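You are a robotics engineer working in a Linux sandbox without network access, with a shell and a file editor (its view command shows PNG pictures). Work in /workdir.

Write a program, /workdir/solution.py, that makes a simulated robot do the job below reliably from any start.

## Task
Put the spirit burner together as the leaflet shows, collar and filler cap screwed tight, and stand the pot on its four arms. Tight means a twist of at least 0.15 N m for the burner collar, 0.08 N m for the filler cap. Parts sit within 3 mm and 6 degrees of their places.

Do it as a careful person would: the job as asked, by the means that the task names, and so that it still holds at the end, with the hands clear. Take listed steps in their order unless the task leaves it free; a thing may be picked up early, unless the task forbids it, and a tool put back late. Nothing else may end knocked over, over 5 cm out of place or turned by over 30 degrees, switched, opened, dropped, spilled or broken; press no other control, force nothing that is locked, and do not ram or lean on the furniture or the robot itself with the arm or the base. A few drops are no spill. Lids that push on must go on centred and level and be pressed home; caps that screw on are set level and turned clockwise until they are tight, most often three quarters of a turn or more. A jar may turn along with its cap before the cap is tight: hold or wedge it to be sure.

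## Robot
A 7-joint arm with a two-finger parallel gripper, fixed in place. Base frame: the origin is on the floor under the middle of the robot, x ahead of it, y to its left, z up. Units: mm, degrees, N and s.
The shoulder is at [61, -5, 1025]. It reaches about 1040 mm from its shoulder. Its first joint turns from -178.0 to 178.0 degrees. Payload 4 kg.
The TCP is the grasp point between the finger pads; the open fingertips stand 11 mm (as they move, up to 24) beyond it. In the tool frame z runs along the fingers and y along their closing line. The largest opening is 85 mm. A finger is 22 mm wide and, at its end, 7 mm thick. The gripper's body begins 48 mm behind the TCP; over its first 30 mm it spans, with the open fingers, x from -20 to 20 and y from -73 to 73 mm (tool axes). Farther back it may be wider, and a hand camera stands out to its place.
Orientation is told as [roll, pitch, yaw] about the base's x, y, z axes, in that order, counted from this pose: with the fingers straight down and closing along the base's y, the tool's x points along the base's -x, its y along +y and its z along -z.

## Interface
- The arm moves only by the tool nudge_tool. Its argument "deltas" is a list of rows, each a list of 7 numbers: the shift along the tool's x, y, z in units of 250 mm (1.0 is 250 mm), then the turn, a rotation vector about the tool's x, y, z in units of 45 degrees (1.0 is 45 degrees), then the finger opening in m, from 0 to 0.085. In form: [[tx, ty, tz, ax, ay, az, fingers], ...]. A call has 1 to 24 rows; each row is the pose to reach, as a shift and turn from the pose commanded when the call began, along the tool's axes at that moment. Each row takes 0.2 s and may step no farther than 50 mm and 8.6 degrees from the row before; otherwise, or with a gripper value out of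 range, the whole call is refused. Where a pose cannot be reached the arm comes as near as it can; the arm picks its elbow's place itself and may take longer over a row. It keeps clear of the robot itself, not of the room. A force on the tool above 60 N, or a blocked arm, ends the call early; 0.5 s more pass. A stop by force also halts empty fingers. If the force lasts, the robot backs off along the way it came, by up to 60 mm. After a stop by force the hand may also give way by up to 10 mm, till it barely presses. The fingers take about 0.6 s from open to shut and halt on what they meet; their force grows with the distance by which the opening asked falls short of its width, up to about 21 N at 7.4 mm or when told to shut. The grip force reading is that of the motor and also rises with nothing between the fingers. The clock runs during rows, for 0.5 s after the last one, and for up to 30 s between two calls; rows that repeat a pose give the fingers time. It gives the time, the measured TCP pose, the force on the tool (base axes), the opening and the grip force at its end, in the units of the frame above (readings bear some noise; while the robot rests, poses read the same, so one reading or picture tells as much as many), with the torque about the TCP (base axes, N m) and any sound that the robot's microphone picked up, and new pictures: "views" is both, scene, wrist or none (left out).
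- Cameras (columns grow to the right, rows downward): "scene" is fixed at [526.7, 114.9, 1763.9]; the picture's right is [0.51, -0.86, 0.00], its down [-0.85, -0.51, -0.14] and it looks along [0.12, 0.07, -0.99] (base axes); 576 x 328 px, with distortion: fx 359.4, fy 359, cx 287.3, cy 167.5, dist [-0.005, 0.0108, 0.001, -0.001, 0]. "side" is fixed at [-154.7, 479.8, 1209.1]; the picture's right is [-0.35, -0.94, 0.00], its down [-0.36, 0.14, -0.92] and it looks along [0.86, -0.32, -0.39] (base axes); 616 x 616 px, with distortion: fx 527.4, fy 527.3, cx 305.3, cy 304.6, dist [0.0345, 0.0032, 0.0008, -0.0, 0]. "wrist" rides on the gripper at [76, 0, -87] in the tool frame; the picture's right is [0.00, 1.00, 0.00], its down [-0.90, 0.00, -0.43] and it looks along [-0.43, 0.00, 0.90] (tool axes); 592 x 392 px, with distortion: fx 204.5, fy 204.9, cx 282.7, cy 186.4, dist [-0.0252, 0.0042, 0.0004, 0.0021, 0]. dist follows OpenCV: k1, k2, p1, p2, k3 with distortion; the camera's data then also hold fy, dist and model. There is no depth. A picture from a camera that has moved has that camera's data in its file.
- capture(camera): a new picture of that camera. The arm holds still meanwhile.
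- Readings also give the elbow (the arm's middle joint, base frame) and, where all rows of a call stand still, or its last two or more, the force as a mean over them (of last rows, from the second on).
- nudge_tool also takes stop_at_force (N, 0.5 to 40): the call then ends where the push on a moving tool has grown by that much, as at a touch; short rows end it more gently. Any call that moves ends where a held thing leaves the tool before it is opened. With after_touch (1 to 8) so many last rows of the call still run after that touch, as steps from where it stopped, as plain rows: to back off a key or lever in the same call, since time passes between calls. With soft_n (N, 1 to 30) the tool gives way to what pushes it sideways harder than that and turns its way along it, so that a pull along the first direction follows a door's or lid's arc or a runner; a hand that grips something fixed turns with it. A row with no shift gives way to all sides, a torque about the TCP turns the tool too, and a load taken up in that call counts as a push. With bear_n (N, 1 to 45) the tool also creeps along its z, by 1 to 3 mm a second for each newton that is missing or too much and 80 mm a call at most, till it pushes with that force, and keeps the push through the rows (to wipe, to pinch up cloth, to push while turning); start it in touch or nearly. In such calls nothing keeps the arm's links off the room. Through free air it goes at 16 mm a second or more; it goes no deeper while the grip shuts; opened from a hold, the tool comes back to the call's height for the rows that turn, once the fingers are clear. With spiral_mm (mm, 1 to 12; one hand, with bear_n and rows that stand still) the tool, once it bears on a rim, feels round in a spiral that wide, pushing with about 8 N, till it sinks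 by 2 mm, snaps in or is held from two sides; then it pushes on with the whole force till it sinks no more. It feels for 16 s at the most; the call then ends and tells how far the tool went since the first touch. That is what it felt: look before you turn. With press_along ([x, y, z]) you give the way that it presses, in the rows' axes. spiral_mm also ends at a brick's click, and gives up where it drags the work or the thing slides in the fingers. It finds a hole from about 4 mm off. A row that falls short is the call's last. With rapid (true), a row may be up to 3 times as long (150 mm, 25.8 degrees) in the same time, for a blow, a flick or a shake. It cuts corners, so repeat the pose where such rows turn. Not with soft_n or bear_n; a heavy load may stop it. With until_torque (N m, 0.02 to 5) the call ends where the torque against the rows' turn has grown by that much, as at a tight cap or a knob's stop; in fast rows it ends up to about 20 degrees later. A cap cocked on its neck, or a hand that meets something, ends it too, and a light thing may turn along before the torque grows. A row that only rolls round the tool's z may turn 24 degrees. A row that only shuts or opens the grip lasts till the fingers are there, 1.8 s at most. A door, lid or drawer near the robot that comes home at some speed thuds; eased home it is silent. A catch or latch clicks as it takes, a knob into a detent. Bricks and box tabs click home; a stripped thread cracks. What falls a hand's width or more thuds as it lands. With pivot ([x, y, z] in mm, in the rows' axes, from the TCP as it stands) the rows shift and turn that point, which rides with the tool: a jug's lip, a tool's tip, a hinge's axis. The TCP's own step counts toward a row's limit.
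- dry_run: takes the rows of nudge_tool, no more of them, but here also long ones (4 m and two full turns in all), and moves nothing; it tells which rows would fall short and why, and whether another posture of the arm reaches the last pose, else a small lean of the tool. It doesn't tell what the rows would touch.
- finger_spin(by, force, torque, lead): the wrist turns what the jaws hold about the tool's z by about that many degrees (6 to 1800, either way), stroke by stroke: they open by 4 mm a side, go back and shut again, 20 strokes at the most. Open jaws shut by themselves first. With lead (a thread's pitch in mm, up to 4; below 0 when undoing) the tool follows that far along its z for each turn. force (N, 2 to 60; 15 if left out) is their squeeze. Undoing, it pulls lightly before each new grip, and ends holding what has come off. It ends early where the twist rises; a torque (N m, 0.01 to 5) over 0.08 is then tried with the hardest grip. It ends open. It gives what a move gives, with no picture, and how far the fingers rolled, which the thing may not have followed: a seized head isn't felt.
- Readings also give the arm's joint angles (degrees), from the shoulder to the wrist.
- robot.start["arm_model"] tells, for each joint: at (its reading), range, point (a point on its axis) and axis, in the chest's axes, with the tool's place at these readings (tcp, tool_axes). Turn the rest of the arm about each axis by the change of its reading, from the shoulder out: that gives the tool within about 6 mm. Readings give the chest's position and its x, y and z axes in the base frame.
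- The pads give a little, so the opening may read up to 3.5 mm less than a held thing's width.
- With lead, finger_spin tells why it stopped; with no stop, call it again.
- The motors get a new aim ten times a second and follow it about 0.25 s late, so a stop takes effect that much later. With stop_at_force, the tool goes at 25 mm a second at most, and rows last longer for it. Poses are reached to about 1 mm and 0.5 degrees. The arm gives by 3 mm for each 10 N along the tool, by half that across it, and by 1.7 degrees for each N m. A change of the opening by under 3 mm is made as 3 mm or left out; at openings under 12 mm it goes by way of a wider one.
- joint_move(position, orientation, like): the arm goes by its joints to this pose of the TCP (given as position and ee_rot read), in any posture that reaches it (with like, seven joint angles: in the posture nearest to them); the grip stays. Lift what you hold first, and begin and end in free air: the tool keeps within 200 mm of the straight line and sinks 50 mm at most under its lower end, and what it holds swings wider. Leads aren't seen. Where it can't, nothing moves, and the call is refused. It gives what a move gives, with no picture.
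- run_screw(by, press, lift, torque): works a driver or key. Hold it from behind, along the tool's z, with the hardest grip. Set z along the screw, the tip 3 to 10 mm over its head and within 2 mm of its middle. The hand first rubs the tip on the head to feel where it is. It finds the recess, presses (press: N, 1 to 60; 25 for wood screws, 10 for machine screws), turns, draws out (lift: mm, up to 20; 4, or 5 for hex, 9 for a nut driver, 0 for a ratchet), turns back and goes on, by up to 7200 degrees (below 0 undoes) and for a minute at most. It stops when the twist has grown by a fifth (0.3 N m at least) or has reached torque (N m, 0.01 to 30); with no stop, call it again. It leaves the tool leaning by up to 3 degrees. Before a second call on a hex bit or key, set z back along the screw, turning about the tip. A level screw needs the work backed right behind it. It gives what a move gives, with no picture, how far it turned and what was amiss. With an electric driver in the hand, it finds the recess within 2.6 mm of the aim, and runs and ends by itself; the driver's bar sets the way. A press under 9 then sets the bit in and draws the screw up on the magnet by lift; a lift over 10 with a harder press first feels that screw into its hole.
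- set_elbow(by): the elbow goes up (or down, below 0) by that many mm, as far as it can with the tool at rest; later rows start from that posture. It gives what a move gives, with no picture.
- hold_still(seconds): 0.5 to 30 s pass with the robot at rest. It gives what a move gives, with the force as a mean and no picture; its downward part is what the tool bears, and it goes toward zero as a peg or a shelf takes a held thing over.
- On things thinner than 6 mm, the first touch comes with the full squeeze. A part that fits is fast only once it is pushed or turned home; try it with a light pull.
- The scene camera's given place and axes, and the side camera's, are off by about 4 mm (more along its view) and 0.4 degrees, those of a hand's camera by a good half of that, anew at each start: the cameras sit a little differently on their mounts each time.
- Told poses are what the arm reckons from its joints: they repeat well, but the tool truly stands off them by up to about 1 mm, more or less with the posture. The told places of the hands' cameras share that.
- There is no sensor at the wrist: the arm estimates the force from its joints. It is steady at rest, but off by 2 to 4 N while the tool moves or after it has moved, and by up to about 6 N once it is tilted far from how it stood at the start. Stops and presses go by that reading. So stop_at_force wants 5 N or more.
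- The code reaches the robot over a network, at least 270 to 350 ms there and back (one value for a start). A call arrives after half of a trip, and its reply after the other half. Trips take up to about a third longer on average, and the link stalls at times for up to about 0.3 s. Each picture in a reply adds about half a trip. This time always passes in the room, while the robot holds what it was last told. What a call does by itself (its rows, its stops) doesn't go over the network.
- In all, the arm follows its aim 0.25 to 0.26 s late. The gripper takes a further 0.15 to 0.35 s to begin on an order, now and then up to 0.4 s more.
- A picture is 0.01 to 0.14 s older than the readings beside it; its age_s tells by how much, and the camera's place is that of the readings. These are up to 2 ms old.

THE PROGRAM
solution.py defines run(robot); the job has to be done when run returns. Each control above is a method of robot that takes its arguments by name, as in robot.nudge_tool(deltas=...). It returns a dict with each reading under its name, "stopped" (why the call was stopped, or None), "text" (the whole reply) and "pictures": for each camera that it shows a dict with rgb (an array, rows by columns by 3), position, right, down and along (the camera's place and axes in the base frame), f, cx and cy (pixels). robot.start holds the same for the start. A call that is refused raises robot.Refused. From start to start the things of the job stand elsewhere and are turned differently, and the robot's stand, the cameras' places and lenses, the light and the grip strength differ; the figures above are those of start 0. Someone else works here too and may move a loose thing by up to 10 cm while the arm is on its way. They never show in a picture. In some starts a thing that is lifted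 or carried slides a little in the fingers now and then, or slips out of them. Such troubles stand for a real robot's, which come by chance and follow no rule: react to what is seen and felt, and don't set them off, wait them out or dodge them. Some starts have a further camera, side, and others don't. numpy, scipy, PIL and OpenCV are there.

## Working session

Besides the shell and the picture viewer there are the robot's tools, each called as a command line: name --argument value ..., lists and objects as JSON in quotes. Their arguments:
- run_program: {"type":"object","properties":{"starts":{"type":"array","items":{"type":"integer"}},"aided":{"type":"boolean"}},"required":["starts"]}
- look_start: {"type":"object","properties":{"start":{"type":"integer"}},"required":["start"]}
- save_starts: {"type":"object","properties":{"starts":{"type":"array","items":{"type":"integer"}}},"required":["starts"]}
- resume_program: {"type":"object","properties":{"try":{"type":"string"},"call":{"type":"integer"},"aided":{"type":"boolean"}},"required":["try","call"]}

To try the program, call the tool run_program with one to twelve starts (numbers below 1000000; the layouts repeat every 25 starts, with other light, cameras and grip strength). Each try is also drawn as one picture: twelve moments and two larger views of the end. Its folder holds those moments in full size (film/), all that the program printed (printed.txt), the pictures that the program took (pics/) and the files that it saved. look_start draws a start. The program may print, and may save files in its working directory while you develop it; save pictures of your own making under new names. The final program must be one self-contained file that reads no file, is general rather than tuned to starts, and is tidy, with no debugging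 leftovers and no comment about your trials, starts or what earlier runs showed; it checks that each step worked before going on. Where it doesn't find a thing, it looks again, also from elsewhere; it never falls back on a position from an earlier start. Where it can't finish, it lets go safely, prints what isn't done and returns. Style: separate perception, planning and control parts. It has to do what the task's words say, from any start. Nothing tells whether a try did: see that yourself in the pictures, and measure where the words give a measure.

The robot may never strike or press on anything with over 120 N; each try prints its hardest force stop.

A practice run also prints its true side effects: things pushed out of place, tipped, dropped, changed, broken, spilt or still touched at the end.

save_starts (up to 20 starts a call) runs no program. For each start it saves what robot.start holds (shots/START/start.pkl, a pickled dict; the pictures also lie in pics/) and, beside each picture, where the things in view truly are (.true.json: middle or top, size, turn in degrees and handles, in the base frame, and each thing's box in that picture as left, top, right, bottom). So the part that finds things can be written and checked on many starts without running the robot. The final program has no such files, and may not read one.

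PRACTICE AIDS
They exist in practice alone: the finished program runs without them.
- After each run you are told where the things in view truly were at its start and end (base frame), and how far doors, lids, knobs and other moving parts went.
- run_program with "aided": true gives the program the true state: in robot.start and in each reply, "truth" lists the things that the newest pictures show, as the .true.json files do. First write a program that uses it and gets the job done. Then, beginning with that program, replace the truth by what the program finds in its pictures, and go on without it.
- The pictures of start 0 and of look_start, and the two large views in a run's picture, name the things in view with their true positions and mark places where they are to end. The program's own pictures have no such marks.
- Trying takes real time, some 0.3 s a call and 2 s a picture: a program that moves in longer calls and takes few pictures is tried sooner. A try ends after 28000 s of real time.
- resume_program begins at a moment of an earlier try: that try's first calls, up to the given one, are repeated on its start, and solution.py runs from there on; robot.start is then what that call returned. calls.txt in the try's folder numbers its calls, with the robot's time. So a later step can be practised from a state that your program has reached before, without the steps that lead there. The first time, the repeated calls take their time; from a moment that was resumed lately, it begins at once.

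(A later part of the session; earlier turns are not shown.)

run_program --starts '[175,184,194,170,172,173,174,193,188,180,177,189]' --aided true

```text
start 175: the program ran to its end; ended at 986 s after 281 calls; force stops 0; side effects: none; picture: runs/021_start175/film.png
truly, at the start (base frame, mm): spirit tank middle [682.0, 272.0, 761.0], turned -45.0 degrees; wick tube middle [502.0, 283.0, 767.0], turned -45.0 degrees; fibre seal middle [490.0, 457.0, 739.0], turned 91.0 degrees; flame crown middle [564.0, 221.0, 743.0], turned 96.0 degrees; wind guard middle [586.0, 486.0, 756.0], turned -68.0 degrees; copper snuffer middle [539.0, 259.0, 757.0], turned -140.0 degrees; pot arm middle [699.0, 122.0, 779.0], turned -135.0 degrees; pot arm middle [726.0, 96.0, 779.0], turned -135.0 degrees; pot arm middle [753.0, 69.0, 779.0], turned -135.0 degrees; pot arm middle [780.0, 42.0, 779.0], turned -135.0 degrees; one cup pot middle [852.0, 173.0, 778.0], turned -37.0 degrees; burner collar middle [557.0, 392.0, 746.0], turned 12.0 degrees; filler cap middle [686.0, 436.0, 747.0], turned 123.0 degrees; arm rack middle [725.0, 67.0, 749.0], turned -45.0 degrees; wick block middle [502.0, 283.0, 747.0], turned -45.0 degrees; grey work board middle [665.0, 255.0, 731.0], turned -45.0 degrees
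truly, at the end (base frame, mm): spirit tank middle [682.0, 272.0, 761.0], turned -45.0 degrees; wick tube middle [682.0, 272.0, 776.0], turned -60.0 degrees; fibre seal middle [683.0, 273.0, 787.0], turned 74.0 degrees; flame crown middle [683.0, 273.0, 799.0], turned 99.0 degrees; wind guard middle [682.0, 273.0, 788.0], turned -85.0 degrees; copper snuffer middle [713.0, 242.0, 789.0], turned -143.0 degrees; pot arm middle [727.0, 272.0, 788.0], turned 0.0 degrees; pot arm middle [683.0, 317.0, 788.0], turned 90.0 degrees; pot arm middle [682.0, 227.0, 788.0], turned -90.0 degrees; pot arm middle [637.0, 273.0, 788.0], turned -180.0 degrees; one cup pot middle [707.0, 248.0, 866.0], turned -46.0 degrees; burner collar middle [682.0, 272.0, 784.0], turned 37.0 degrees; filler cap middle [652.0, 242.0, 779.0], turned 113.0 degrees; grey work board middle [665.0, 255.0, 731.0], turned -45.0 degrees; wick block middle [502.0, 283.0, 747.0], turned -45.0 degrees; arm rack middle [723.0, 66.0, 749.0], turned -45.0 degrees

start 184: the program ran to its end; ended at 1250 s after 342 calls; force stops 0; side effects: none; picture: runs/021_start184/film.png
truly, at the start (base frame, mm): spirit tank middle [541.0, 343.0, 761.0], turned -45.0 degrees; wick tube middle [361.0, 354.0, 767.0], turned -45.0 degrees; fibre seal middle [424.0, 243.0, 739.0], turned 169.0 degrees; flame crown middle [574.0, 511.0, 731.0], turned -105.0 degrees; wind guard middle [444.0, 585.0, 756.0], turned 48.0 degrees; copper snuffer middle [410.0, 402.0, 757.0], turned -71.0 degrees; pot arm middle [558.0, 193.0, 779.0], turned -135.0 degrees; pot arm middle [585.0, 166.0, 779.0], turned -135.0 degrees; pot arm middle [612.0, 139.0, 779.0], turned -135.0 degrees; pot arm middle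 [639.0, 113.0, 779.0], turned -135.0 degrees; one cup pot middle [704.0, 284.0, 778.0], turned 51.0 degrees; burner collar middle [422.0, 455.0, 746.0], turned -160.0 degrees; filler cap middle [537.0, 541.0, 735.0], turned 62.0 degrees; arm rack middle [583.0, 138.0, 749.0], turned -45.0 degrees; dry tag middle [798.0, -76.0, 767.0], turned 45.0 degrees; clean tag middle [826.0, -105.0, 767.0], turned 45.0 degrees
truly, at the end (base frame, mm): spirit tank middle [540.0, 343.0, 761.0], turned -49.0 degrees; wick tube middle [541.0, 344.0, 776.0], turned -64.0 degrees; fibre seal middle [540.0, 344.0, 787.0], turned 160.0 degrees; flame crown middle [540.0, 343.0, 799.0], turned -74.0 degrees; wind guard middle [540.0, 344.0, 788.0], turned 46.0 degrees; copper snuffer middle [510.0, 373.0, 789.0], turned -36.0 degrees; pot arm middle [537.0, 298.0, 788.0], turned -94.0 degrees; pot arm middle [495.0, 346.0, 788.0], turned 176.0 degrees; pot arm middle [544.0, 388.0, 788.0], turned 86.0 degrees; pot arm middle [585.0, 340.0, 788.0], turned -4.0 degrees; one cup pot middle [564.0, 317.0, 866.0], turned -49.0 degrees; burner collar middle [540.0, 343.0, 784.0], turned 173.0 degrees; filler cap middle [508.0, 315.0, 779.0], turned 137.0 degrees; grey work board middle [523.0, 325.0, 731.0], turned -45.0 degrees; burner leaflet middle [710.0, 595.0, 858.0], turned -50.0 degrees; wick block middle [360.0, 354.0, 747.0], turned -45.0 degrees

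start 194: the program ran to its end; ended at 1225 s after 342 calls; force stops 0; side effects: none; picture: runs/021_start194/film.png
truly, at the start (base frame, mm): spirit tank middle [628.0, 280.0, 761.0], turned 41.0 degrees; wick tube middle [396.0, 247.0, 767.0], turned -45.0 degrees; fibre seal middle [494.0, 502.0, 734.0], turned -33.0 degrees; flame crown middle [580.0, 409.0, 743.0], turned 170.0 degrees; wind guard middle [346.0, 351.0, 756.0], turned -59.0 degrees; copper snuffer middle [489.0, 310.0, 757.0], turned 54.0 degrees; pot arm middle [593.0, 87.0, 779.0], turned -135.0 degrees; pot arm middle [620.0, 60.0, 779.0], turned -135.0 degrees; pot arm middle [647.0, 33.0, 779.0], turned -135.0 degrees; pot arm middle [674.0, 6.0, 779.0], turned -135.0 degrees; one cup pot middle [746.0, 138.0, 778.0], turned -37.0 degrees; burner collar middle [281.0, 295.0, 746.0], turned 132.0 degrees; filler cap middle [451.0, 236.0, 747.0], turned -160.0 degrees; arm rack middle [619.0, 32.0, 749.0], turned -45.0 degrees; grey work board middle [559.0, 219.0, 731.0], turned -45.0 degrees
truly, at the end (base frame, mm): spirit tank middle [628.0, 279.0, 761.0], turned 41.0 degrees; wick tube middle [628.0, 279.0, 776.0], turned -64.0 degrees; fibre seal middle [628.0, 279.0, 787.0], turned -70.0 degrees; flame crown middle [629.0, 280.0, 799.0], turned 151.0 degrees; wind guard middle [627.0, 280.0, 788.0], turned -62.0 degrees; copper snuffer middle [661.0, 307.0, 789.0], turned -40.0 degrees; pot arm middle [625.0, 235.0, 788.0], turned -94.0 degrees; pot arm middle [673.0, 276.0, 788.0], turned -4.0 degrees; pot arm middle [631.0, 324.0, 788.0], turned 86.0 degrees; pot arm middle [583.0, 283.0, 788.0], turned 176.0 degrees; one cup pot middle [655.0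, 302.0, 866.0], turned 41.0 degrees; burner collar middle [628.0, 279.0, 784.0], turned 69.0 degrees; filler cap middle [656.0, 247.0, 779.0], turned -91.0 degrees; grey work board middle [559.0, 219.0, 731.0], turned -45.0 degrees; burner leaflet middle [781.0, 477.0, 858.0], turned -39.0 degrees; arm rack middle [619.0, 31.0, 749.0], turned -45.0 degrees

start 170: the program ran to its end; ended at 1359 s after 375 calls; force stops 0; side effects: none; picture: runs/021_start170/film.png
truly, at the start (base frame, mm): spirit tank middle [612.0, 343.0, 761.0], turned -45.0 degrees; wick tube middle [431.0, 354.0, 767.0], turned -45.0 degrees; fibre seal middle [461.0, 498.0, 739.0], turned 25.0 degrees; flame crown middle [484.0, 380.0, 743.0], turned -19.0 degrees; wind guard middle [465.0, 286.0, 756.0], turned -39.0 degrees; copper snuffer middle [562.0, 465.0, 757.0], turned -140.0 degrees; pot arm middle [629.0, 193.0, 779.0], turned -135.0 degrees; pot arm middle [656.0, 166.0, 779.0], turned -135.0 degrees; pot arm middle [682.0, 139.0, 779.0], turned -135.0 degrees; pot arm middle [709.0, 113.0, 779.0], turned -135.0 degrees; one cup pot middle [786.0, 271.0, 778.0], turned -173.0 degrees; burner collar middle [537.0, 177.0, 746.0], turned 8.0 degrees; filler cap middle [718.0, 482.0, 735.0], turned 145.0 degrees; small tea glass middle [286.0, 506.0, 764.0], turned -45.0 degrees; small tea glass middle [226.0, 566.0, 764.0], turned -45.0 degrees; wick block middle [431.0, 354.0, 747.0], turned -45.0 degrees
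truly, at the end (base frame, mm): spirit tank middle [611.0, 343.0, 761.0], turned -45.0 degrees; wick tube middle [611.0, 343.0, 776.0], turned -60.0 degrees; fibre seal middle [611.0, 343.0, 787.0], turned 29.0 degrees; flame crown middle [610.0, 343.0, 799.0], turned -20.0 degrees; wind guard middle [612.0, 343.0, 788.0], turned 13.0 degrees; copper snuffer middle [642.0, 313.0, 789.0], turned 111.0 degrees; pot arm middle [612.0, 298.0, 788.0], turned -90.0 degrees; pot arm middle [566.0, 343.0, 788.0], turned -180.0 degrees; pot arm middle [611.0, 388.0, 788.0], turned 90.0 degrees; pot arm middle [656.0, 343.0, 788.0], turned 0.0 degrees; one cup pot middle [636.0, 319.0, 866.0], turned -45.0 degrees; burner collar middle [611.0, 343.0, 784.0], turned 14.0 degrees; filler cap middle [581.0, 313.0, 779.0], turned -41.0 degrees; arm rack middle [653.0, 138.0, 749.0], turned -45.0 degrees; grey work board middle [594.0, 325.0, 731.0], turned -45.0 degrees; wick block middle [431.0, 353.0, 747.0], turned -45.0 degrees

start 172: the program ran to its end; ended at 1762 s after 476 calls; force stops 0; side effects: none; picture: runs/021_start172/film.png
truly, at the start (base frame, mm): spirit tank middle [605.0, 416.0, 761.0], turned 40.0 degrees; wick tube middle [396.0, 389.0, 767.0], turned -45.0 degrees; fibre seal middle [455.0, 484.0, 739.0], turned -54.0 degrees; flame crown middle [528.0, 298.0, 743.0], turned -162.0 degrees; wind guard middle [433.0, 322.0, 756.0], turned 116.0 degrees; copper snuffer middle [605.0, 596.0, 735.0], turned 3.0 degrees; pot arm middle [593.0, 229.0, 779.0], turned -135.0 degrees; pot arm middle [620.0, 202.0, 779.0], turned -135.0 degrees; pot arm middle [647.0, 175.0, 779.0], turned -135.0 degrees; pot arm middle [674.0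, 148.0, 779.0], turned -135.0 degrees; one cup pot middle [763.0, 300.0, 778.0], turned -139.0 degrees; burner collar middle [353.0, 564.0, 740.0], turned -60.0 degrees; filler cap middle [532.0, 525.0, 747.0], turned 111.0 degrees; wick block middle [396.0, 389.0, 747.0], turned -45.0 degrees; grey work board middle [559.0, 361.0, 731.0], turned -45.0 degrees; arm rack middle [619.0, 173.0, 749.0], turned -45.0 degrees
truly, at the end (base frame, mm): spirit tank middle [604.0, 432.0, 761.0], turned 31.0 degrees; wick tube middle [604.0, 432.0, 776.0], turned -60.0 degrees; fibre seal middle [604.0, 431.0, 787.0], turned -81.0 degrees; flame crown middle [603.0, 431.0, 799.0], turned -155.0 degrees; wind guard middle [604.0, 431.0, 788.0], turned 112.0 degrees; copper snuffer middle [641.0, 453.0, 789.0], turned 120.0 degrees; pot arm middle [647.0, 421.0, 788.0], turned -15.0 degrees; pot arm middle [592.0, 388.0, 788.0], turned -104.0 degrees; pot arm middle [615.0, 475.0, 788.0], turned 76.0 degrees; pot arm middle [560.0, 443.0, 788.0], turned 166.0 degrees; one cup pot middle [634.0, 450.0, 866.0], turned 30.0 degrees; burner collar middle [604.0, 432.0, 784.0], turned -52.0 degrees; filler cap middle [626.0, 395.0, 779.0], turned 90.0 degrees; grey work board middle [559.0, 361.0, 731.0], turned -45.0 degrees; arm rack middle [618.0, 173.0, 749.0], turned -45.0 degrees; wick block middle [396.0, 390.0, 747.0], turned -45.0 degrees

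start 173: the program ran to its end; ended at 1746 s after 446 calls; force stops 0; side effects: none; picture: runs/021_start173/film.png
truly, at the start (base frame, mm): spirit tank middle [541.0, 343.0, 761.0], turned -45.0 degrees; wick tube middle [361.0, 354.0, 767.0], turned -45.0 degrees; fibre seal middle [221.0, 426.0, 727.0], turned 74.0 degrees; flame crown middle [441.0, 406.0, 743.0], turned 50.0 degrees; wind guard middle [461.0, 585.0, 756.0], turned -68.0 degrees; copper snuffer middle [613.0, 428.0, 757.0], turned -49.0 degrees; pot arm middle [558.0, 193.0, 779.0], turned -135.0 degrees; pot arm middle [585.0, 166.0, 779.0], turned -135.0 degrees; pot arm middle [612.0, 139.0, 779.0], turned -135.0 degrees; pot arm middle [639.0, 113.0, 779.0], turned -135.0 degrees; one cup pot middle [721.0, 276.0, 778.0], turned -2.0 degrees; burner collar middle [338.0, 498.0, 746.0], turned 144.0 degrees; filler cap middle [605.0, 510.0, 735.0], turned 66.0 degrees; small tea glass middle [216.0, 506.0, 764.0], turned -45.0 degrees; small tea glass middle [156.0, 566.0, 764.0], turned -45.0 degrees; small tea glass middle [279.0, 569.0, 764.0], turned -45.0 degrees
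truly, at the end (base frame, mm): spirit tank middle [541.0, 342.0, 761.0], turned -45.0 degrees; wick tube middle [455.0, 314.0, 743.0], turned 18.0 degrees; fibre seal middle [541.0, 343.0, 787.0], turned 38.0 degrees; flame crown middle [547.0, 340.0, 799.0], turned 34.0 degrees; wind guard middle [541.0, 343.0, 788.0], turned -83.0 degrees; copper snuffer middle [571.0, 312.0, 789.0], turned 81.0 degrees; pot arm middle [586.0, 342.0, 788.0], turned 0.0 degrees; pot arm middle [541.0, 297.0, 788.0], turned -90.0 degrees; pot arm middle [496.0, 343.0, 788.0], turned 180.0 degrees; pot arm middle [541.0, 388.0, 788.0], turned 90.0 degrees; one cup pot middle [566.0, 318.0, 866.0], turned -45.0 degrees; burner collar middle [541.0, 342.0, 784.0], turned -163.0 degrees; filler cap middle [510.0, 312.0, 779.0], turned 79.0 degrees; wick block middle [360.0, 353.0, 747.0], turned -45.0 degrees; grey work board middle [523.0, 325.0, 731.0], turned -45.0 degrees; arm rack middle [583.0, 137.0, 749.0], turned -45.0 degrees

start 174: the program ran to its end; ended at 1179 s after 317 calls; force stops 0; side effects: none; picture: runs/021_start174/film.png
truly, at the start (base frame, mm): spirit tank middle [541.0, 272.0, 761.0], turned -45.0 degrees; wick tube middle [361.0, 283.0, 767.0], turned -45.0 degrees; fibre seal middle [439.0, 197.0, 739.0], turned 166.0 degrees; flame crown middle [539.0, 473.0, 738.0], turned 43.0 degrees; wind guard middle [407.0, 505.0, 756.0], turned 53.0 degrees; copper snuffer middle [392.0, 322.0, 757.0], turned 121.0 degrees; pot arm middle [558.0, 122.0, 779.0], turned -135.0 degrees; pot arm middle [585.0, 96.0, 779.0], turned -135.0 degrees; pot arm middle [612.0, 69.0, 779.0], turned -135.0 degrees; pot arm middle [639.0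, 42.0, 779.0], turned -135.0 degrees; one cup pot middle [708.0, 195.0, 778.0], turned 126.0 degrees; burner collar middle [431.0, 394.0, 746.0], turned -96.0 degrees; filler cap middle [416.0, 240.0, 747.0], turned 92.0 degrees; small tea glass middle [216.0, 435.0, 764.0], turned -45.0 degrees; small tea glass middle [279.0, 499.0, 764.0], turned -45.0 degrees; small tea glass middle [156.0, 495.0, 764.0], turned -45.0 degrees
truly, at the end (base frame, mm): spirit tank middle [542.0, 272.0, 761.0], turned -47.0 degrees; wick tube middle [542.0, 272.0, 776.0], turned -73.0 degrees; fibre seal middle [541.0, 272.0, 787.0], turned 167.0 degrees; flame crown middle [542.0, 272.0, 799.0], turned 129.0 degrees; wind guard middle [542.0, 272.0, 788.0], turned 66.0 degrees; copper snuffer middle [571.0, 241.0, 789.0], turned -9.0 degrees; pot arm middle [541.0, 227.0, 788.0], turned -92.0 degrees; pot arm middle [497.0, 273.0, 788.0], turned 178.0 degrees; pot arm middle [543.0, 317.0, 788.0], turned 88.0 degrees; pot arm middle [587.0, 270.0, 788.0], turned -2.0 degrees; one cup pot middle [566.0, 246.0, 866.0], turned -47.0 degrees; burner collar middle [542.0, 272.0, 784.0], turned -125.0 degrees; filler cap middle [510.0, 243.0, 779.0], turned -107.0 degrees; burner leaflet middle [756.0, 507.0, 858.0], turned -58.0 degrees; grey work board middle [523.0, 255.0, 731.0], turned -45.0 degrees; arm rack middle [581.0, 65.0, 749.0], turned -46.0 degrees

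start 193: the program ran to its end; ended at 2212 s after 499 calls; force stops 0; side effects: sp arm2 on the floor; sp arm3 on the floor; picture: runs/021_start193/film.png
truly, at the start (base frame, mm): spirit tank middle [682.0, 343.0, 761.0], turned -45.0 degrees; wick tube middle [502.0, 354.0, 767.0], turned -45.0 degrees; fibre seal middle [460.0, 520.0, 727.0], turned -86.0 degrees; flame crown middle [549.0, 405.0, 743.0], turned -45.0 degrees; wind guard middle [536.0, 488.0, 756.0], turned -143.0 degrees; copper snuffer middle [785.0, 410.0, 757.0], turned 168.0 degrees; pot arm middle [699.0, 193.0, 779.0], turned -135.0 degrees; pot arm middle [726.0, 166.0, 779.0], turned -135.0 degrees; pot arm middle [753.0, 139.0, 779.0], turned -135.0 degrees; pot arm middle [780.0, 113.0, 779.0], turned -135.0 degrees; one cup pot middle [852.0, 244.0, 778.0], turned -37.0 degrees; burner collar middle [401.0, 459.0, 741.0], turned 11.0 degrees; filler cap middle [577.0, 286.0, 747.0], turned -3.0 degrees; wick block middle [502.0, 354.0, 747.0], turned -45.0 degrees
truly, at the end (base frame, mm): spirit tank middle [682.0, 343.0, 761.0], turned -45.0 degrees; wick tube middle [590.0, 394.0, 743.0], turned 126.0 degrees; fibre seal middle [681.0, 343.0, 787.0], turned -53.0 degrees; flame crown middle [681.0, 344.0, 799.0], turned -43.0 degrees; wind guard middle [681.0, 344.0, 788.0], turned -159.0 degrees; copper snuffer middle [712.0, 313.0, 789.0], turned 83.0 degrees; pot arm middle [682.0, 388.0, 788.0], turned 90.0 degrees; pot arm middle [637.0, 343.0, 788.0], turned 180.0 degrees; pot arm middle [691.0, 120.0, 26.0], turned -134.0 degrees; pot arm middle [514.0, 156.0, 2.0], turned 37.0 degrees; one cup pot middle [852.0, 244.0, 778.0], turned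 -37.0 degrees; burner collar middle [682.0, 343.0, 784.0], turned -10.0 degrees; filler cap middle [651.0, 313.0, 779.0], turned 158.0 degrees; burner leaflet middle [912.0, 548.0, 858.0], turned -37.0 degrees; grey work board middle [665.0, 325.0, 731.0], turned -45.0 degrees; arm rack middle [726.0, 137.0, 749.0], turned -42.0 degrees

start 188: the program ran to its end; ended at 1485 s after 423 calls; force stops 0; side effects: sp filler on the floor; picture: runs/021_start188/film.png
truly, at the start (base frame, mm): spirit tank middle [612.0, 272.0, 761.0], turned -45.0 degrees; wick tube middle [431.0, 283.0, 767.0], turned -45.0 degrees; fibre seal middle [371.0, 432.0, 727.0], turned -50.0 degrees; flame crown middle [466.0, 315.0, 743.0], turned -156.0 degrees; wind guard middle [508.0, 490.0, 756.0], turned -49.0 degrees; copper snuffer middle [777.0, 334.0, 735.0], turned 129.0 degrees; pot arm middle [629.0, 122.0, 779.0], turned -135.0 degrees; pot arm middle [656.0, 96.0, 779.0], turned -135.0 degrees; pot arm middle [682.0, 69.0, 779.0], turned -135.0 degrees; pot arm middle [709.0, 42.0, 779.0], turned -135.0 degrees; one cup pot middle [799.0, 178.0, 778.0], turned -113.0 degrees; burner collar middle [302.0, 376.0, 740.0], turned -129.0 degrees; filler cap middle [534.0, 421.0, 747.0], turned 142.0 degrees; arm rack middle [654.0, 67.0, 749.0], turned -45.0 degrees; wick block middle [431.0, 283.0, 747.0], turned -45.0 degrees
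truly, at the end (base frame, mm): spirit tank middle [611.0, 271.0, 761.0], turned -49.0 degrees; wick tube middle [611.0, 271.0, 776.0], turned -64.0 degrees; fibre seal middle [611.0, 271.0, 787.0], turned -70.0 degrees; flame crown middle [611.0, 271.0, 799.0], turned -158.0 degrees; wind guard middle [611.0, 271.0, 788.0], turned -75.0 degrees; copper snuffer middle [639.0, 238.0, 789.0], turned 165.0 degrees; pot arm middle [608.0, 226.0, 788.0], turned -94.0 degrees; pot arm middle [566.0, 274.0, 788.0], turned 176.0 degrees; pot arm middle [613.0, 316.0, 788.0], turned 86.0 degrees; pot arm middle [656.0, 268.0, 788.0], turned -4.0 degrees; one cup pot middle [635.0, 245.0, 866.0], turned -49.0 degrees; burner collar middle [611.0, 271.0, 784.0], turned -75.0 degrees; filler cap middle [375.0, 137.0, 10.0], turned 134.0 degrees; arm rack middle [653.0, 67.0, 749.0], turned -45.0 degrees; grey work board middle [594.0, 255.0, 731.0], turned -45.0 degrees; burner leaflet middle [791.0, 481.0, 858.0], turned -43.0 degrees

start 180: the program ran to its end; ended at 1618 s after 405 calls; force stops 0; side effects: sp arm3 on the floor; picture: runs/021_start180/film.png
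truly, at the start (base frame, mm): spirit tank middle [576.0, 237.0, 761.0], turned -45.0 degrees; wick tube middle [396.0, 247.0, 767.0], turned -45.0 degrees; fibre seal middle [473.0, 139.0, 739.0], turned 56.0 degrees; flame crown middle [499.0, 332.0, 743.0], turned -96.0 degrees; wind guard middle [470.0, 450.0, 756.0], turned -33.0 degrees; copper snuffer middle [686.0, 320.0, 745.0], turned -100.0 degrees; pot arm middle [593.0, 87.0, 779.0], turned -135.0 degrees; pot arm middle [620.0, 60.0, 779.0], turned -135.0 degrees; pot arm middle [647.0, 33.0, 779.0], turned -135.0 degrees; pot arm middle [674.0, 6.0, 779.0], turned -135.0 degrees; one cup pot middle [776.0, 191.0, 778.0], turned 148.0 degrees; burner collar middle [307.0, 366.0, 741.0], turned 51.0 degrees; filler cap middle [618.0, 435.0, 735.0], turned 119.0 degrees; wick block middle [396.0, 247.0, 747.0], turned -45.0 degrees; grey work board middle [559.0, 219.0, 731.0], turned -45.0 degrees; arm rack middle [619.0, 32.0, 749.0], turned -45.0 degrees
truly, at the end (base frame, mm): spirit tank middle [576.0, 235.0, 761.0], turned -51.0 degrees; wick tube middle [575.0, 235.0, 776.0], turned -58.0 degrees; fibre seal middle [575.0, 235.0, 787.0], turned 56.0 degrees; flame crown middle [577.0, 233.0, 799.0], turned -105.0 degrees; wind guard middle [576.0, 235.0, 788.0], turned -57.0 degrees; copper snuffer middle [603.0, 202.0, 789.0], turned -11.0 degrees; pot arm middle [620.0, 231.0, 788.0], turned -6.0 degrees; pot arm middle [531.0, 240.0, 788.0], turned 174.0 degrees; pot arm middle [580.0, 280.0, 788.0], turned 84.0 degrees; pot arm middle [442.0, 430.0, 26.0], turned -131.0 degrees; one cup pot middle [798.0, 177.0, 778.0], turned 146.0 degrees; burner collar middle [576.0, 235.0, 784.0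], turned 25.0 degrees; filler cap middle [542.0, 208.0, 779.0], turned 105.0 degrees; arm rack middle [618.0, 32.0, 749.0], turned -46.0 degrees; burner leaflet middle [831.0, 415.0, 858.0], turned -47.0 degrees; grey work board middle [559.0, 219.0, 731.0], turned -45.0 degrees

start 177: the program ran to its end; ended at 1291 s after 325 calls; force stops 0; side effects: none; picture: runs/021_start177/film.png
truly, at the start (base frame, mm): spirit tank middle [543.0, 208.0, 761.0], turned -48.0 degrees; wick tube middle [396.0, 247.0, 767.0], turned -45.0 degrees; fibre seal middle [306.0, 337.0, 739.0], turned -29.0 degrees; flame crown middle [482.0, 330.0, 743.0], turned -144.0 degrees; wind guard middle [457.0, 447.0, 756.0], turned -87.0 degrees; copper snuffer middle [562.0, 390.0, 757.0], turned 141.0 degrees; pot arm middle [593.0, 87.0, 779.0], turned -135.0 degrees; pot arm middle [620.0, 60.0, 779.0], turned -135.0 degrees; pot arm middle [647.0, 33.0, 779.0], turned -135.0 degrees; pot arm middle [674.0, 6.0, 779.0], turned -135.0 degrees; one cup pot middle [781.0, 198.0, 778.0], turned -53.0 degrees; burner collar middle [315.0, 261.0, 746.0], turned -31.0 degrees; filler cap middle [646.0, 126.0, 747.0], turned 21.0 degrees; small tea glass middle [251.0, 400.0, 764.0], turned -45.0 degrees; small tea glass middle [315.0, 463.0, 764.0], turned -45.0 degrees; carrier stem middle [385.0, 527.0, 820.0], turned -45.0 degrees
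truly, at the end (base frame, mm): spirit tank middle [543.0, 207.0, 761.0], turned -48.0 degrees; wick tube middle [543.0, 207.0, 776.0], turned -69.0 degrees; fibre seal middle [543.0, 207.0, 787.0], turned -53.0 degrees; flame crown middle [543.0, 207.0, 799.0], turned -162.0 degrees; wind guard middle [543.0, 208.0, 788.0], turned -116.0 degrees; copper snuffer middle [572.0, 176.0, 789.0], turned -13.0 degrees; pot arm middle [542.0, 161.0, 789.0], turned -93.0 degrees; pot arm middle [498.0, 209.0, 788.0], turned 177.0 degrees; pot arm middle [557.0, 199.0, 796.0], turned 163.0 degrees; pot arm middle [588.0, 204.0, 788.0], turned -3.0 degrees; one cup pot middle [781.0, 198.0, 778.0], turned -53.0 degrees; burner collar middle [543.0, 207.0, 784.0], turned -61.0 degrees; filler cap middle [511.0, 178.0, 779.0], turned 95.0 degrees; arm rack middle [617.0, 31.0, 749.0], turned -46.0 degrees; drying towel middle [962.0, 60.0, 758.0], its own corners [[946.0, -68.0, 744.0], [936.0, 27.0, 731.0], [1055.0, 83.0, 754.0], [859.0, 127.0, 773.0]], 22% lying open

start 189: the program ran to its end; ended at 1409 s after 383 calls; force stops 0; side effects: none; picture: runs/021_start189/film.png
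truly, at the start (base frame, mm): spirit tank middle [612.0, 343.0, 761.0], turned -45.0 degrees; wick tube middle [431.0, 354.0, 767.0], turned -45.0 degrees; fibre seal middle [488.0, 290.0, 739.0], turned -28.0 degrees; flame crown middle [634.0, 515.0, 737.0], turned 148.0 degrees; wind guard middle [507.0, 579.0, 756.0], turned -105.0 degrees; copper snuffer middle [455.0, 403.0, 757.0], turned 13.0 degrees; pot arm middle [629.0, 193.0, 779.0], turned -135.0 degrees; pot arm middle [656.0, 166.0, 779.0], turned -135.0 degrees; pot arm middle [682.0, 139.0, 779.0], turned -135.0 degrees; pot arm middle [709.0, 113.0, 779.0], turned -135.0 degrees; one cup pot middle [760.0, 265.0, 778.0], turned 23.0 degrees; burner collar middle [465.0, 502.0, 746.0], turned 123.0 degrees; filler cap middle [559.0, 455.0, 747.0], turned 149.0 degrees; arm rack middle [654.0, 138.0, 749.0], turned -45.0 degrees; grey work board middle [594.0, 325.0, 731.0], turned -45.0 degrees; dry tag middle [868.0, -76.0, 767.0], turned 45.0 degrees
truly, at the end (base frame, mm): spirit tank middle [611.0, 343.0, 761.0], turned -45.0 degrees; wick tube middle [611.0, 344.0, 776.0], turned -60.0 degrees; fibre seal middle [611.0, 344.0, 787.0], turned -22.0 degrees; flame crown middle [611.0, 343.0, 799.0], turned 173.0 degrees; wind guard middle [570.0, 463.0, 766.0], turned -171.0 degrees; copper snuffer middle [642.0, 313.0, 789.0], turned 54.0 degrees; pot arm middle [611.0, 298.0, 788.0], turned -90.0 degrees; pot arm middle [566.0, 343.0, 788.0], turned 180.0 degrees; pot arm middle [612.0, 388.0, 788.0], turned 90.0 degrees; pot arm middle [656.0, 343.0, 788.0], turned 0.0 degrees; one cup pot middle [637.0, 318.0, 866.0], turned -45.0 degrees; burner collar middle [611.0, 343.0, 784.0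], turned 98.0 degrees; filler cap middle [581.0, 313.0, 779.0], turned -171.0 degrees; grey work board middle [594.0, 325.0, 731.0], turned -45.0 degrees; wick block middle [431.0, 354.0, 747.0], turned -45.0 degrees; burner leaflet middle [805.0, 574.0, 858.0], turned -44.0 degrees
```

```bash
cd /workdir; for r in runs/021_*; do echo -n "${r##*_start}: "; grep -E '^[a-zA-Z]|grip (board|slot)|SPIRAL|SLID' $r/log.txt | grep -vE '^tank|: dropped|does not sit in its' | sed -E 's/  +/ /g; s/\[ /[/g; s/\.[0-9]*//g; s/(grip (board|slot)).*/\1/; s/^DROP ([a-z 0-9]*[a-z1-4]) [0-9]+ [0-9]+ .*/DROP \1/; s/^LIES [a-z 0-9]*/LIES /' | uniq -c | sed 's/^ *1 //; s/^ *//' | tr '\n' ';' | cut -c1-1100; echo; done
```

```text
170: DROP fibre seal;LIES [-216 3 2] 0 err [0 0 -0] tilt 0/0;DROP burner collar;LIES [63 -170 9] 0 err [0 -0 -0] tilt 0/0;DROP flame crown;LIES [-1 -0 62] 0 err [1 -0 0] tilt 0/0;2  grip board;DROP pot arm 1;LIES [209 -41 2] 90 err [0 -0 -0] tilt 90/90;DROP pot arm 2;LIES [209 -41 2] 90 err [0 0 -0] tilt 3/3;grip board;DROP pot;LIES [117 50 41] 0 err [-0 -0 -0] tilt 0/0;real 3528;

172: 2  grip board;DROP flame crown;LIES [-129 -55 6] 0 err [-0 0 0] tilt 0/0;flame crown: it is no longer there;3  grip board;SLID 3;DROP pot arm 3;LIES [-32 -31 51] 2 err [-0 0 -0] tilt 3/3;SPIRAL [-5 -6 21];SPIRAL [-6 -7 21];pot arm 3: it did not go down into its place;grip board;2  SPIRAL [-1 1 23];SPIRAL [-6 0 22];pot arm 3: it did not go down into its place;2  SPIRAL [2 -1 22];SPIRAL [-3 -7 22];pot arm 3: it did not go down into its place;SPIRAL [2 -2 15];grip board;real 5774;

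173: DROP wick tube;LIES [-53 -47 61] 0 err [75 -168 -36] tilt 180/0 !!!;grip board;wick tube: it is no longer there;2  grip board;wick tube: the fingers did not close on it;grip board;wick tube: the fingers did not close on it;grip board;wick tube: the fingers did not close on it;wick tube: there is no room to grip it;STUCK the wick tube could not be put in its place;grip board;DROP filler cap;LIES [-127 173 -1] 88 err [0 0 0] tilt 89/88;grip board;DROP pot arm 3;LIES [-31 -32 51] 3 err [0 1 -0] tilt 3/3;SPIRAL [-1 2 24];SLID 12;SLID 2;grip slot;real 4932;

174: grip board;pot arm 1: stopped in row 13: the held thing left the tool; the commanded pose is now the measured one;pot arm 2: stopped in row 5: the held thing left the tool; the commanded pose is now the measured one;DROP pot arm 2;LIES [107 -16 10] 53 err [0 -1 -0] tilt 4/3;DROP pot arm 3;LIES [107 -16 10] 53 err [-0 0 -0] tilt 3/3;SPIRAL [2 3 6];SLID 2;real 3579;

175: DROP filler cap;LIES [-75 63 10] 0 err [0 -0 -0] tilt 0/0;DROP wind guard;LIES [-1 0 51] 0 err [0 -1 -0] tilt 0/0;DROP copper snuffer;LIES [42 0 52] 0 err [0 -0 -0] tilt 0/0;DROP pot arm 4;real 2699;

177: DROP wick tube;LIES [0 -0 39] 0 err [-0 0 -0] tilt 0/0;DROP burner collar;LIES [-192 -131 9] 0 err [-0 -0 -0] tilt 0/0;copper snuffer: it is no longer there;DROP copper snuffer;LIES [-162 85 20] 0 err [0 -0 -0] tilt 0/0;DROP pot arm 2;LIES [13 4 57] 90 err [172 -16 -30] tilt 101/3 !!!;STUCK the pot arm 2 was not found;real 3752;

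180: grip board;SLID 4;grip board;DROP filler cap;LIES [-165 70 10 ] 88 err [1 0 -0] tilt 88/88;grip board;DROP pot arm 1;LIES [44 14 43 ] 8 err [0 1 2] tilt 9/8;DROP pot arm 3;LIES [45 14 43 ] 8 err [1 0 -0] tilt 4/3;SPIRAL [-3 -13 -15];pot arm 1: stopped in row 4: the held thing left the tool; the commanded pose is now the measured one;grip board;grip slot;pot arm 1: stopped in row 18: the held thing left the tool; the commanded pose is now the measured one;STUCK the pot arm 4 was not found;real 5156;

184: grip board;DROP filler cap;LIES [-222 -5 10] 88 err [-0 -0 0 ] tilt 87/88;grip board;DROP copper snuffer;LIES [-42 -3 52] 0 MISSING;STUCK the copper snuffer was not found;DROP pot arm 2;LIES [-31 32 51] 2 err [-0 0 -0] tilt 3/2;real 3416;

188: grip board;DROP burner collar;LIES [-233 -38 15] 90 err [1 0 -0] tilt 90/90;grip board;burner collar: stopped in row 5: the held thing left the tool; the commanded pose is now the measured one;grip board;burner collar: stopped in row 19: the held thing left the tool; the commanded pose is now the measured one;DROP flame crown;LIES [-1 0 62] 0 err [0 -1 -0] tilt 0/0;filler cap: stopped in row 8: the held thing left the tool; the commanded pose is now the measured one;STUCK the filler cap was not found;wind guard: stopped in row 5: the held thing left the tool; the commanded pose is now the measured one;3  grip board;DROP pot arm 1;LIES [38 12 43] 11 err [-329 32 -31] tilt 79/11 !!!;DROP pot arm 2;LIES [38 12 43] 11 err [0 -1 -1 ] tilt 4/3;SPIRAL [0 -0 7];real 3952;

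189: DROP fibre seal;LIES [-48 -125 1] 0 err [-0 0 -2] tilt 11/0;grip board;DROP flame crown;LIES [-192 -6 5] 0 err [0 0 0] tilt 0/0;DROP wind guard;LIES [-113 55 28] 90 err [73 -371 0] tilt 82/90 !!!;STUCK the wind guard was not found;DROP copper snuffer;LIES [-152 -68 19] 0 err [0 0 0] tilt 0/0;DROP pot arm 3;DROP pot;LIES [156 41 40] 0 err [0 0 0] tilt 0/0;real 3729;

193: DROP wick tube;LIES [-115 -25 6] 90 err [-30 -2 18] tilt 148/90 !!!;grip board;wick tube: it is no longer there;STUCK the wick tube was not found;DROP fibre seal;LIES [-281 -33 -9] 180 err [0 -0 -0] tilt 0/180;grip board;DROP wind guard;LIES [-0 -0 51] 0 err [0 -0 -0] tilt 0/0;grip board;DROP pot arm 1;LIES [87 -1 28] 81 err [0 -1 0] tilt 81/81;DROP pot arm 3;LIES [87 -0 28] 81 err [0 0 -0] tilt 3/3;grip board;grip slot;SPIRAL [-3 -3 15];STUCK the pot arm 1 was not found;grip slot;SPIRAL [2 -1 13];STUCK the pot arm 4 was not found;real 6671;

194: grip board;DROP filler cap;LIES [0 -43 47] 0 err [-0 0 -0] tilt 1/0;DROP pot arm 2;LIES [-83 -43 23] 81 err [-0 0 -0] tilt 3/3;grip board;grip slot;DROP pot;LIES [21 -151 21] 93 err [2 -0 9] tilt 93/93 !!!;grip board;real 3377;
```

```bash
cd /workdir && cat dev/l.sh; grep -n -B9 -A3 'filler cap: stopped' runs/021_start188/log.txt | cut -c1-230; echo; grep -n -B9 -A2 'pot arm 1: stopped in row 18' runs/021_start180/log.txt | cut -c1-230
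```

```text
#!/bin/bash
# usage: l.sh RUN 'from-pattern' nlines : calls, shortened
sed -n "/$2/,\$p" /workdir/runs/$1/log.txt | tail -n +${4:-1} | head -${3:-30} | sed -E "s/\[(-?[0-9]+, ){6}-?[0-9]+\]//; s/\{'stop_at_force': ([0-9]+)\}/f\1/; s/\{'bear_n[^}]*\}/spiral/; s/\{'by[^}]*\}//; s/; the commanded pose is now the measured one//; s/: the force on the tool changed by as much as was asked/ force/; s/nudge //; s/, / /g; s/  */ /g; s/\b0\././g" | cut -c1-${5:-190}
247-  #166 610s nudge 7  [484.5, 301.6, 800.9] [-0.1, 0.1, -59.9] F [0.5, 0.5, 2.0] [-0.11, 0.16, 0.04] w 85.10 0.10 [17, 49, -31, 88, 29, 51, 62]  pic96
248-   FOUND filler cap err [ 0.9 -0.8 -1. ] tilt 0/0 0.91 0.83
249-   grip seat [ 0.   0.  31.8] 180.00 21 35
250-  #167 614s nudge 4  [534.9, 420.7, 801.7] [0.2, -0.2, -55.8] F [-0.1, -0.3, -1.6] [-0.04, 0.06, 0.08] w 34.80 0.10 [29, 61, -31, 59, 29, 67, 67]  pic97
251-   still [-0.21 -0.07 -0.  ] 0.88
252-  #168 617s nudge 8 {'stop_at_force': 8} [535.2, 420.6, 768.1] [0.2, -0.2, -55.8] F [-0.5, -0.6, -0.1] [0.09, 0.17, 0.17] w 34.80 0.10 [29, 63, -30, 60, 30, 63, 66]  
253-  #169 618s nudge 3  [535.2, 420.5, 768.0] [0.2, -0.2, -55.8] F [-0.46, -0.55, -0.05] [0.1, 0.16, 0.17] w 20.90 40.90 [29, 63, -30, 60, 30, 63, 66]  
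254-  #170 620s nudge 5  [535.0, 420.5, 798.2] [0.2, -0.1, -55.8] F [-0.3, 0.0, 0.8] [0.0, 0.07, -0.12] w 20.90 40.50 [29, 61, -30, 59, 29, 66, 67]  
255-  #171 623s nudge 9  [580.4, 245.5, 854.5] [-0.4, 0.3, -87.9] F [0.3, -0.1, -1.1] [0.1, 0.14, -0.02] w 0.00 33.30 [12, 49, -26, 72, 21, 63, 53] STOP stopped in row 8: the held thing left the tool; the commanded pose is now the
256:filler cap: stopped in row 8: the held thing left the tool; the commanded pose is now the measured one
257-===== filler cap
258-  #172 625s nudge 3  [580.6, 245.3, 854.5] [-0.4, 0.1, -87.8] F [0.45, -0.12, -1.2] [0.09, 0.18, -0.04] w 30.80 0.10 [12, 49, -26, 72, 21, 64, 53]   heard: thud
259-  #173 627s nudge 5  [580.2, 245.4, 888.2] [-0.4, 0.2, -87.8] F [1.4, -1.5, -0.6] [0.19, 0.27, -0.2] w 30.80 0.00 [12, 47, -26, 70, 20, 68, 54]  

464-   grip slot [23.72  0.   57.16] 135.00 12 26
465-  #308 1146s nudge 16  [650.5, 112.6, 787.1] [0.1, 44.8, -179.2] F [-2.6, 2.0, -0.6] [-0.07, -0.4, -0.22] w 25.90 0.00 [28, 48, 17, 119, -5, -28, -16]  pic154
466-   still [-0.61  0.67  0.  ] 0.82
467-  #309 1149s nudge 9 {'stop_at_force': 8} [676.4, 112.6, 761.8] [-0.2, 45.2, -179.5] F [-3.0, 2.3, -0.6] [-0.2, -0.31, -0.34] w 25.90 0.10 [26, 53, 16, 114, -4, -28, -16]  
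468-  #310 1151s nudge 10 {'stop_at_force': 6} [676.2, 112.8, 761.7] [-0.2, 45.1, -179.4] F [-3.2, 2.1, -0.1] [-0.24, -0.32, -0.24] w 25.90 0.00 [26, 53, 16, 114, -4, -28, -16] STOP stopped in row 7: the force on the tool changed 
469-  #311 1152s nudge 2  [676.3, 112.7, 762.6] [-0.2, 45.2, -179.5] F [-3.5, 2.2, -1.0] [-0.25, -0.39, -0.32] w 25.90 0.00 [26, 53, 16, 114, -4, -28, -16]  
470-  #312 1154s nudge 3  [676.4, 112.8, 762.7] [-0.3, 45.2, -179.5] F [-3.44, 2.31, -0.92] [-0.24, -0.38, -0.33] w 11.90 39.80 [26, 53, 16, 114, -4, -28, -16]  
471-  #313 1156s nudge 5  [676.3, 112.5, 792.6] [-0.2, 45.2, -179.5] F [-1.9, 2.6, -0.3] [-0.26, -0.27, -0.31] w 11.90 40.10 [26, 48, 16, 114, -4, -25, -16]  
472-  #314 1160s nudge 22  [578.9, 92.2, 856.6] [26.3, -35.7, -76.8] F [1.5, 2.1, 0.8] [-0.42, 0.18, -0.32] w 0.00 32.30 [62, 45, 44, 114, 40, 16, 43] STOP stopped in row 18: the held thing left the tool; the commanded pose is now
473:pot arm 1: stopped in row 18: the held thing left the tool; the commanded pose is now the measured one
474-===== pot arm 1
475-  #315 1162s nudge 3  [578.9, 92.0, 856.6] [26.4, -35.6, -77.0] F [1.56, 1.93, 0.97] [-0.35, 0.24, -0.28] w 21.90 0.00 [62, 45, 44, 114, 40, 16, 43]   heard: thud, thud, thud
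```

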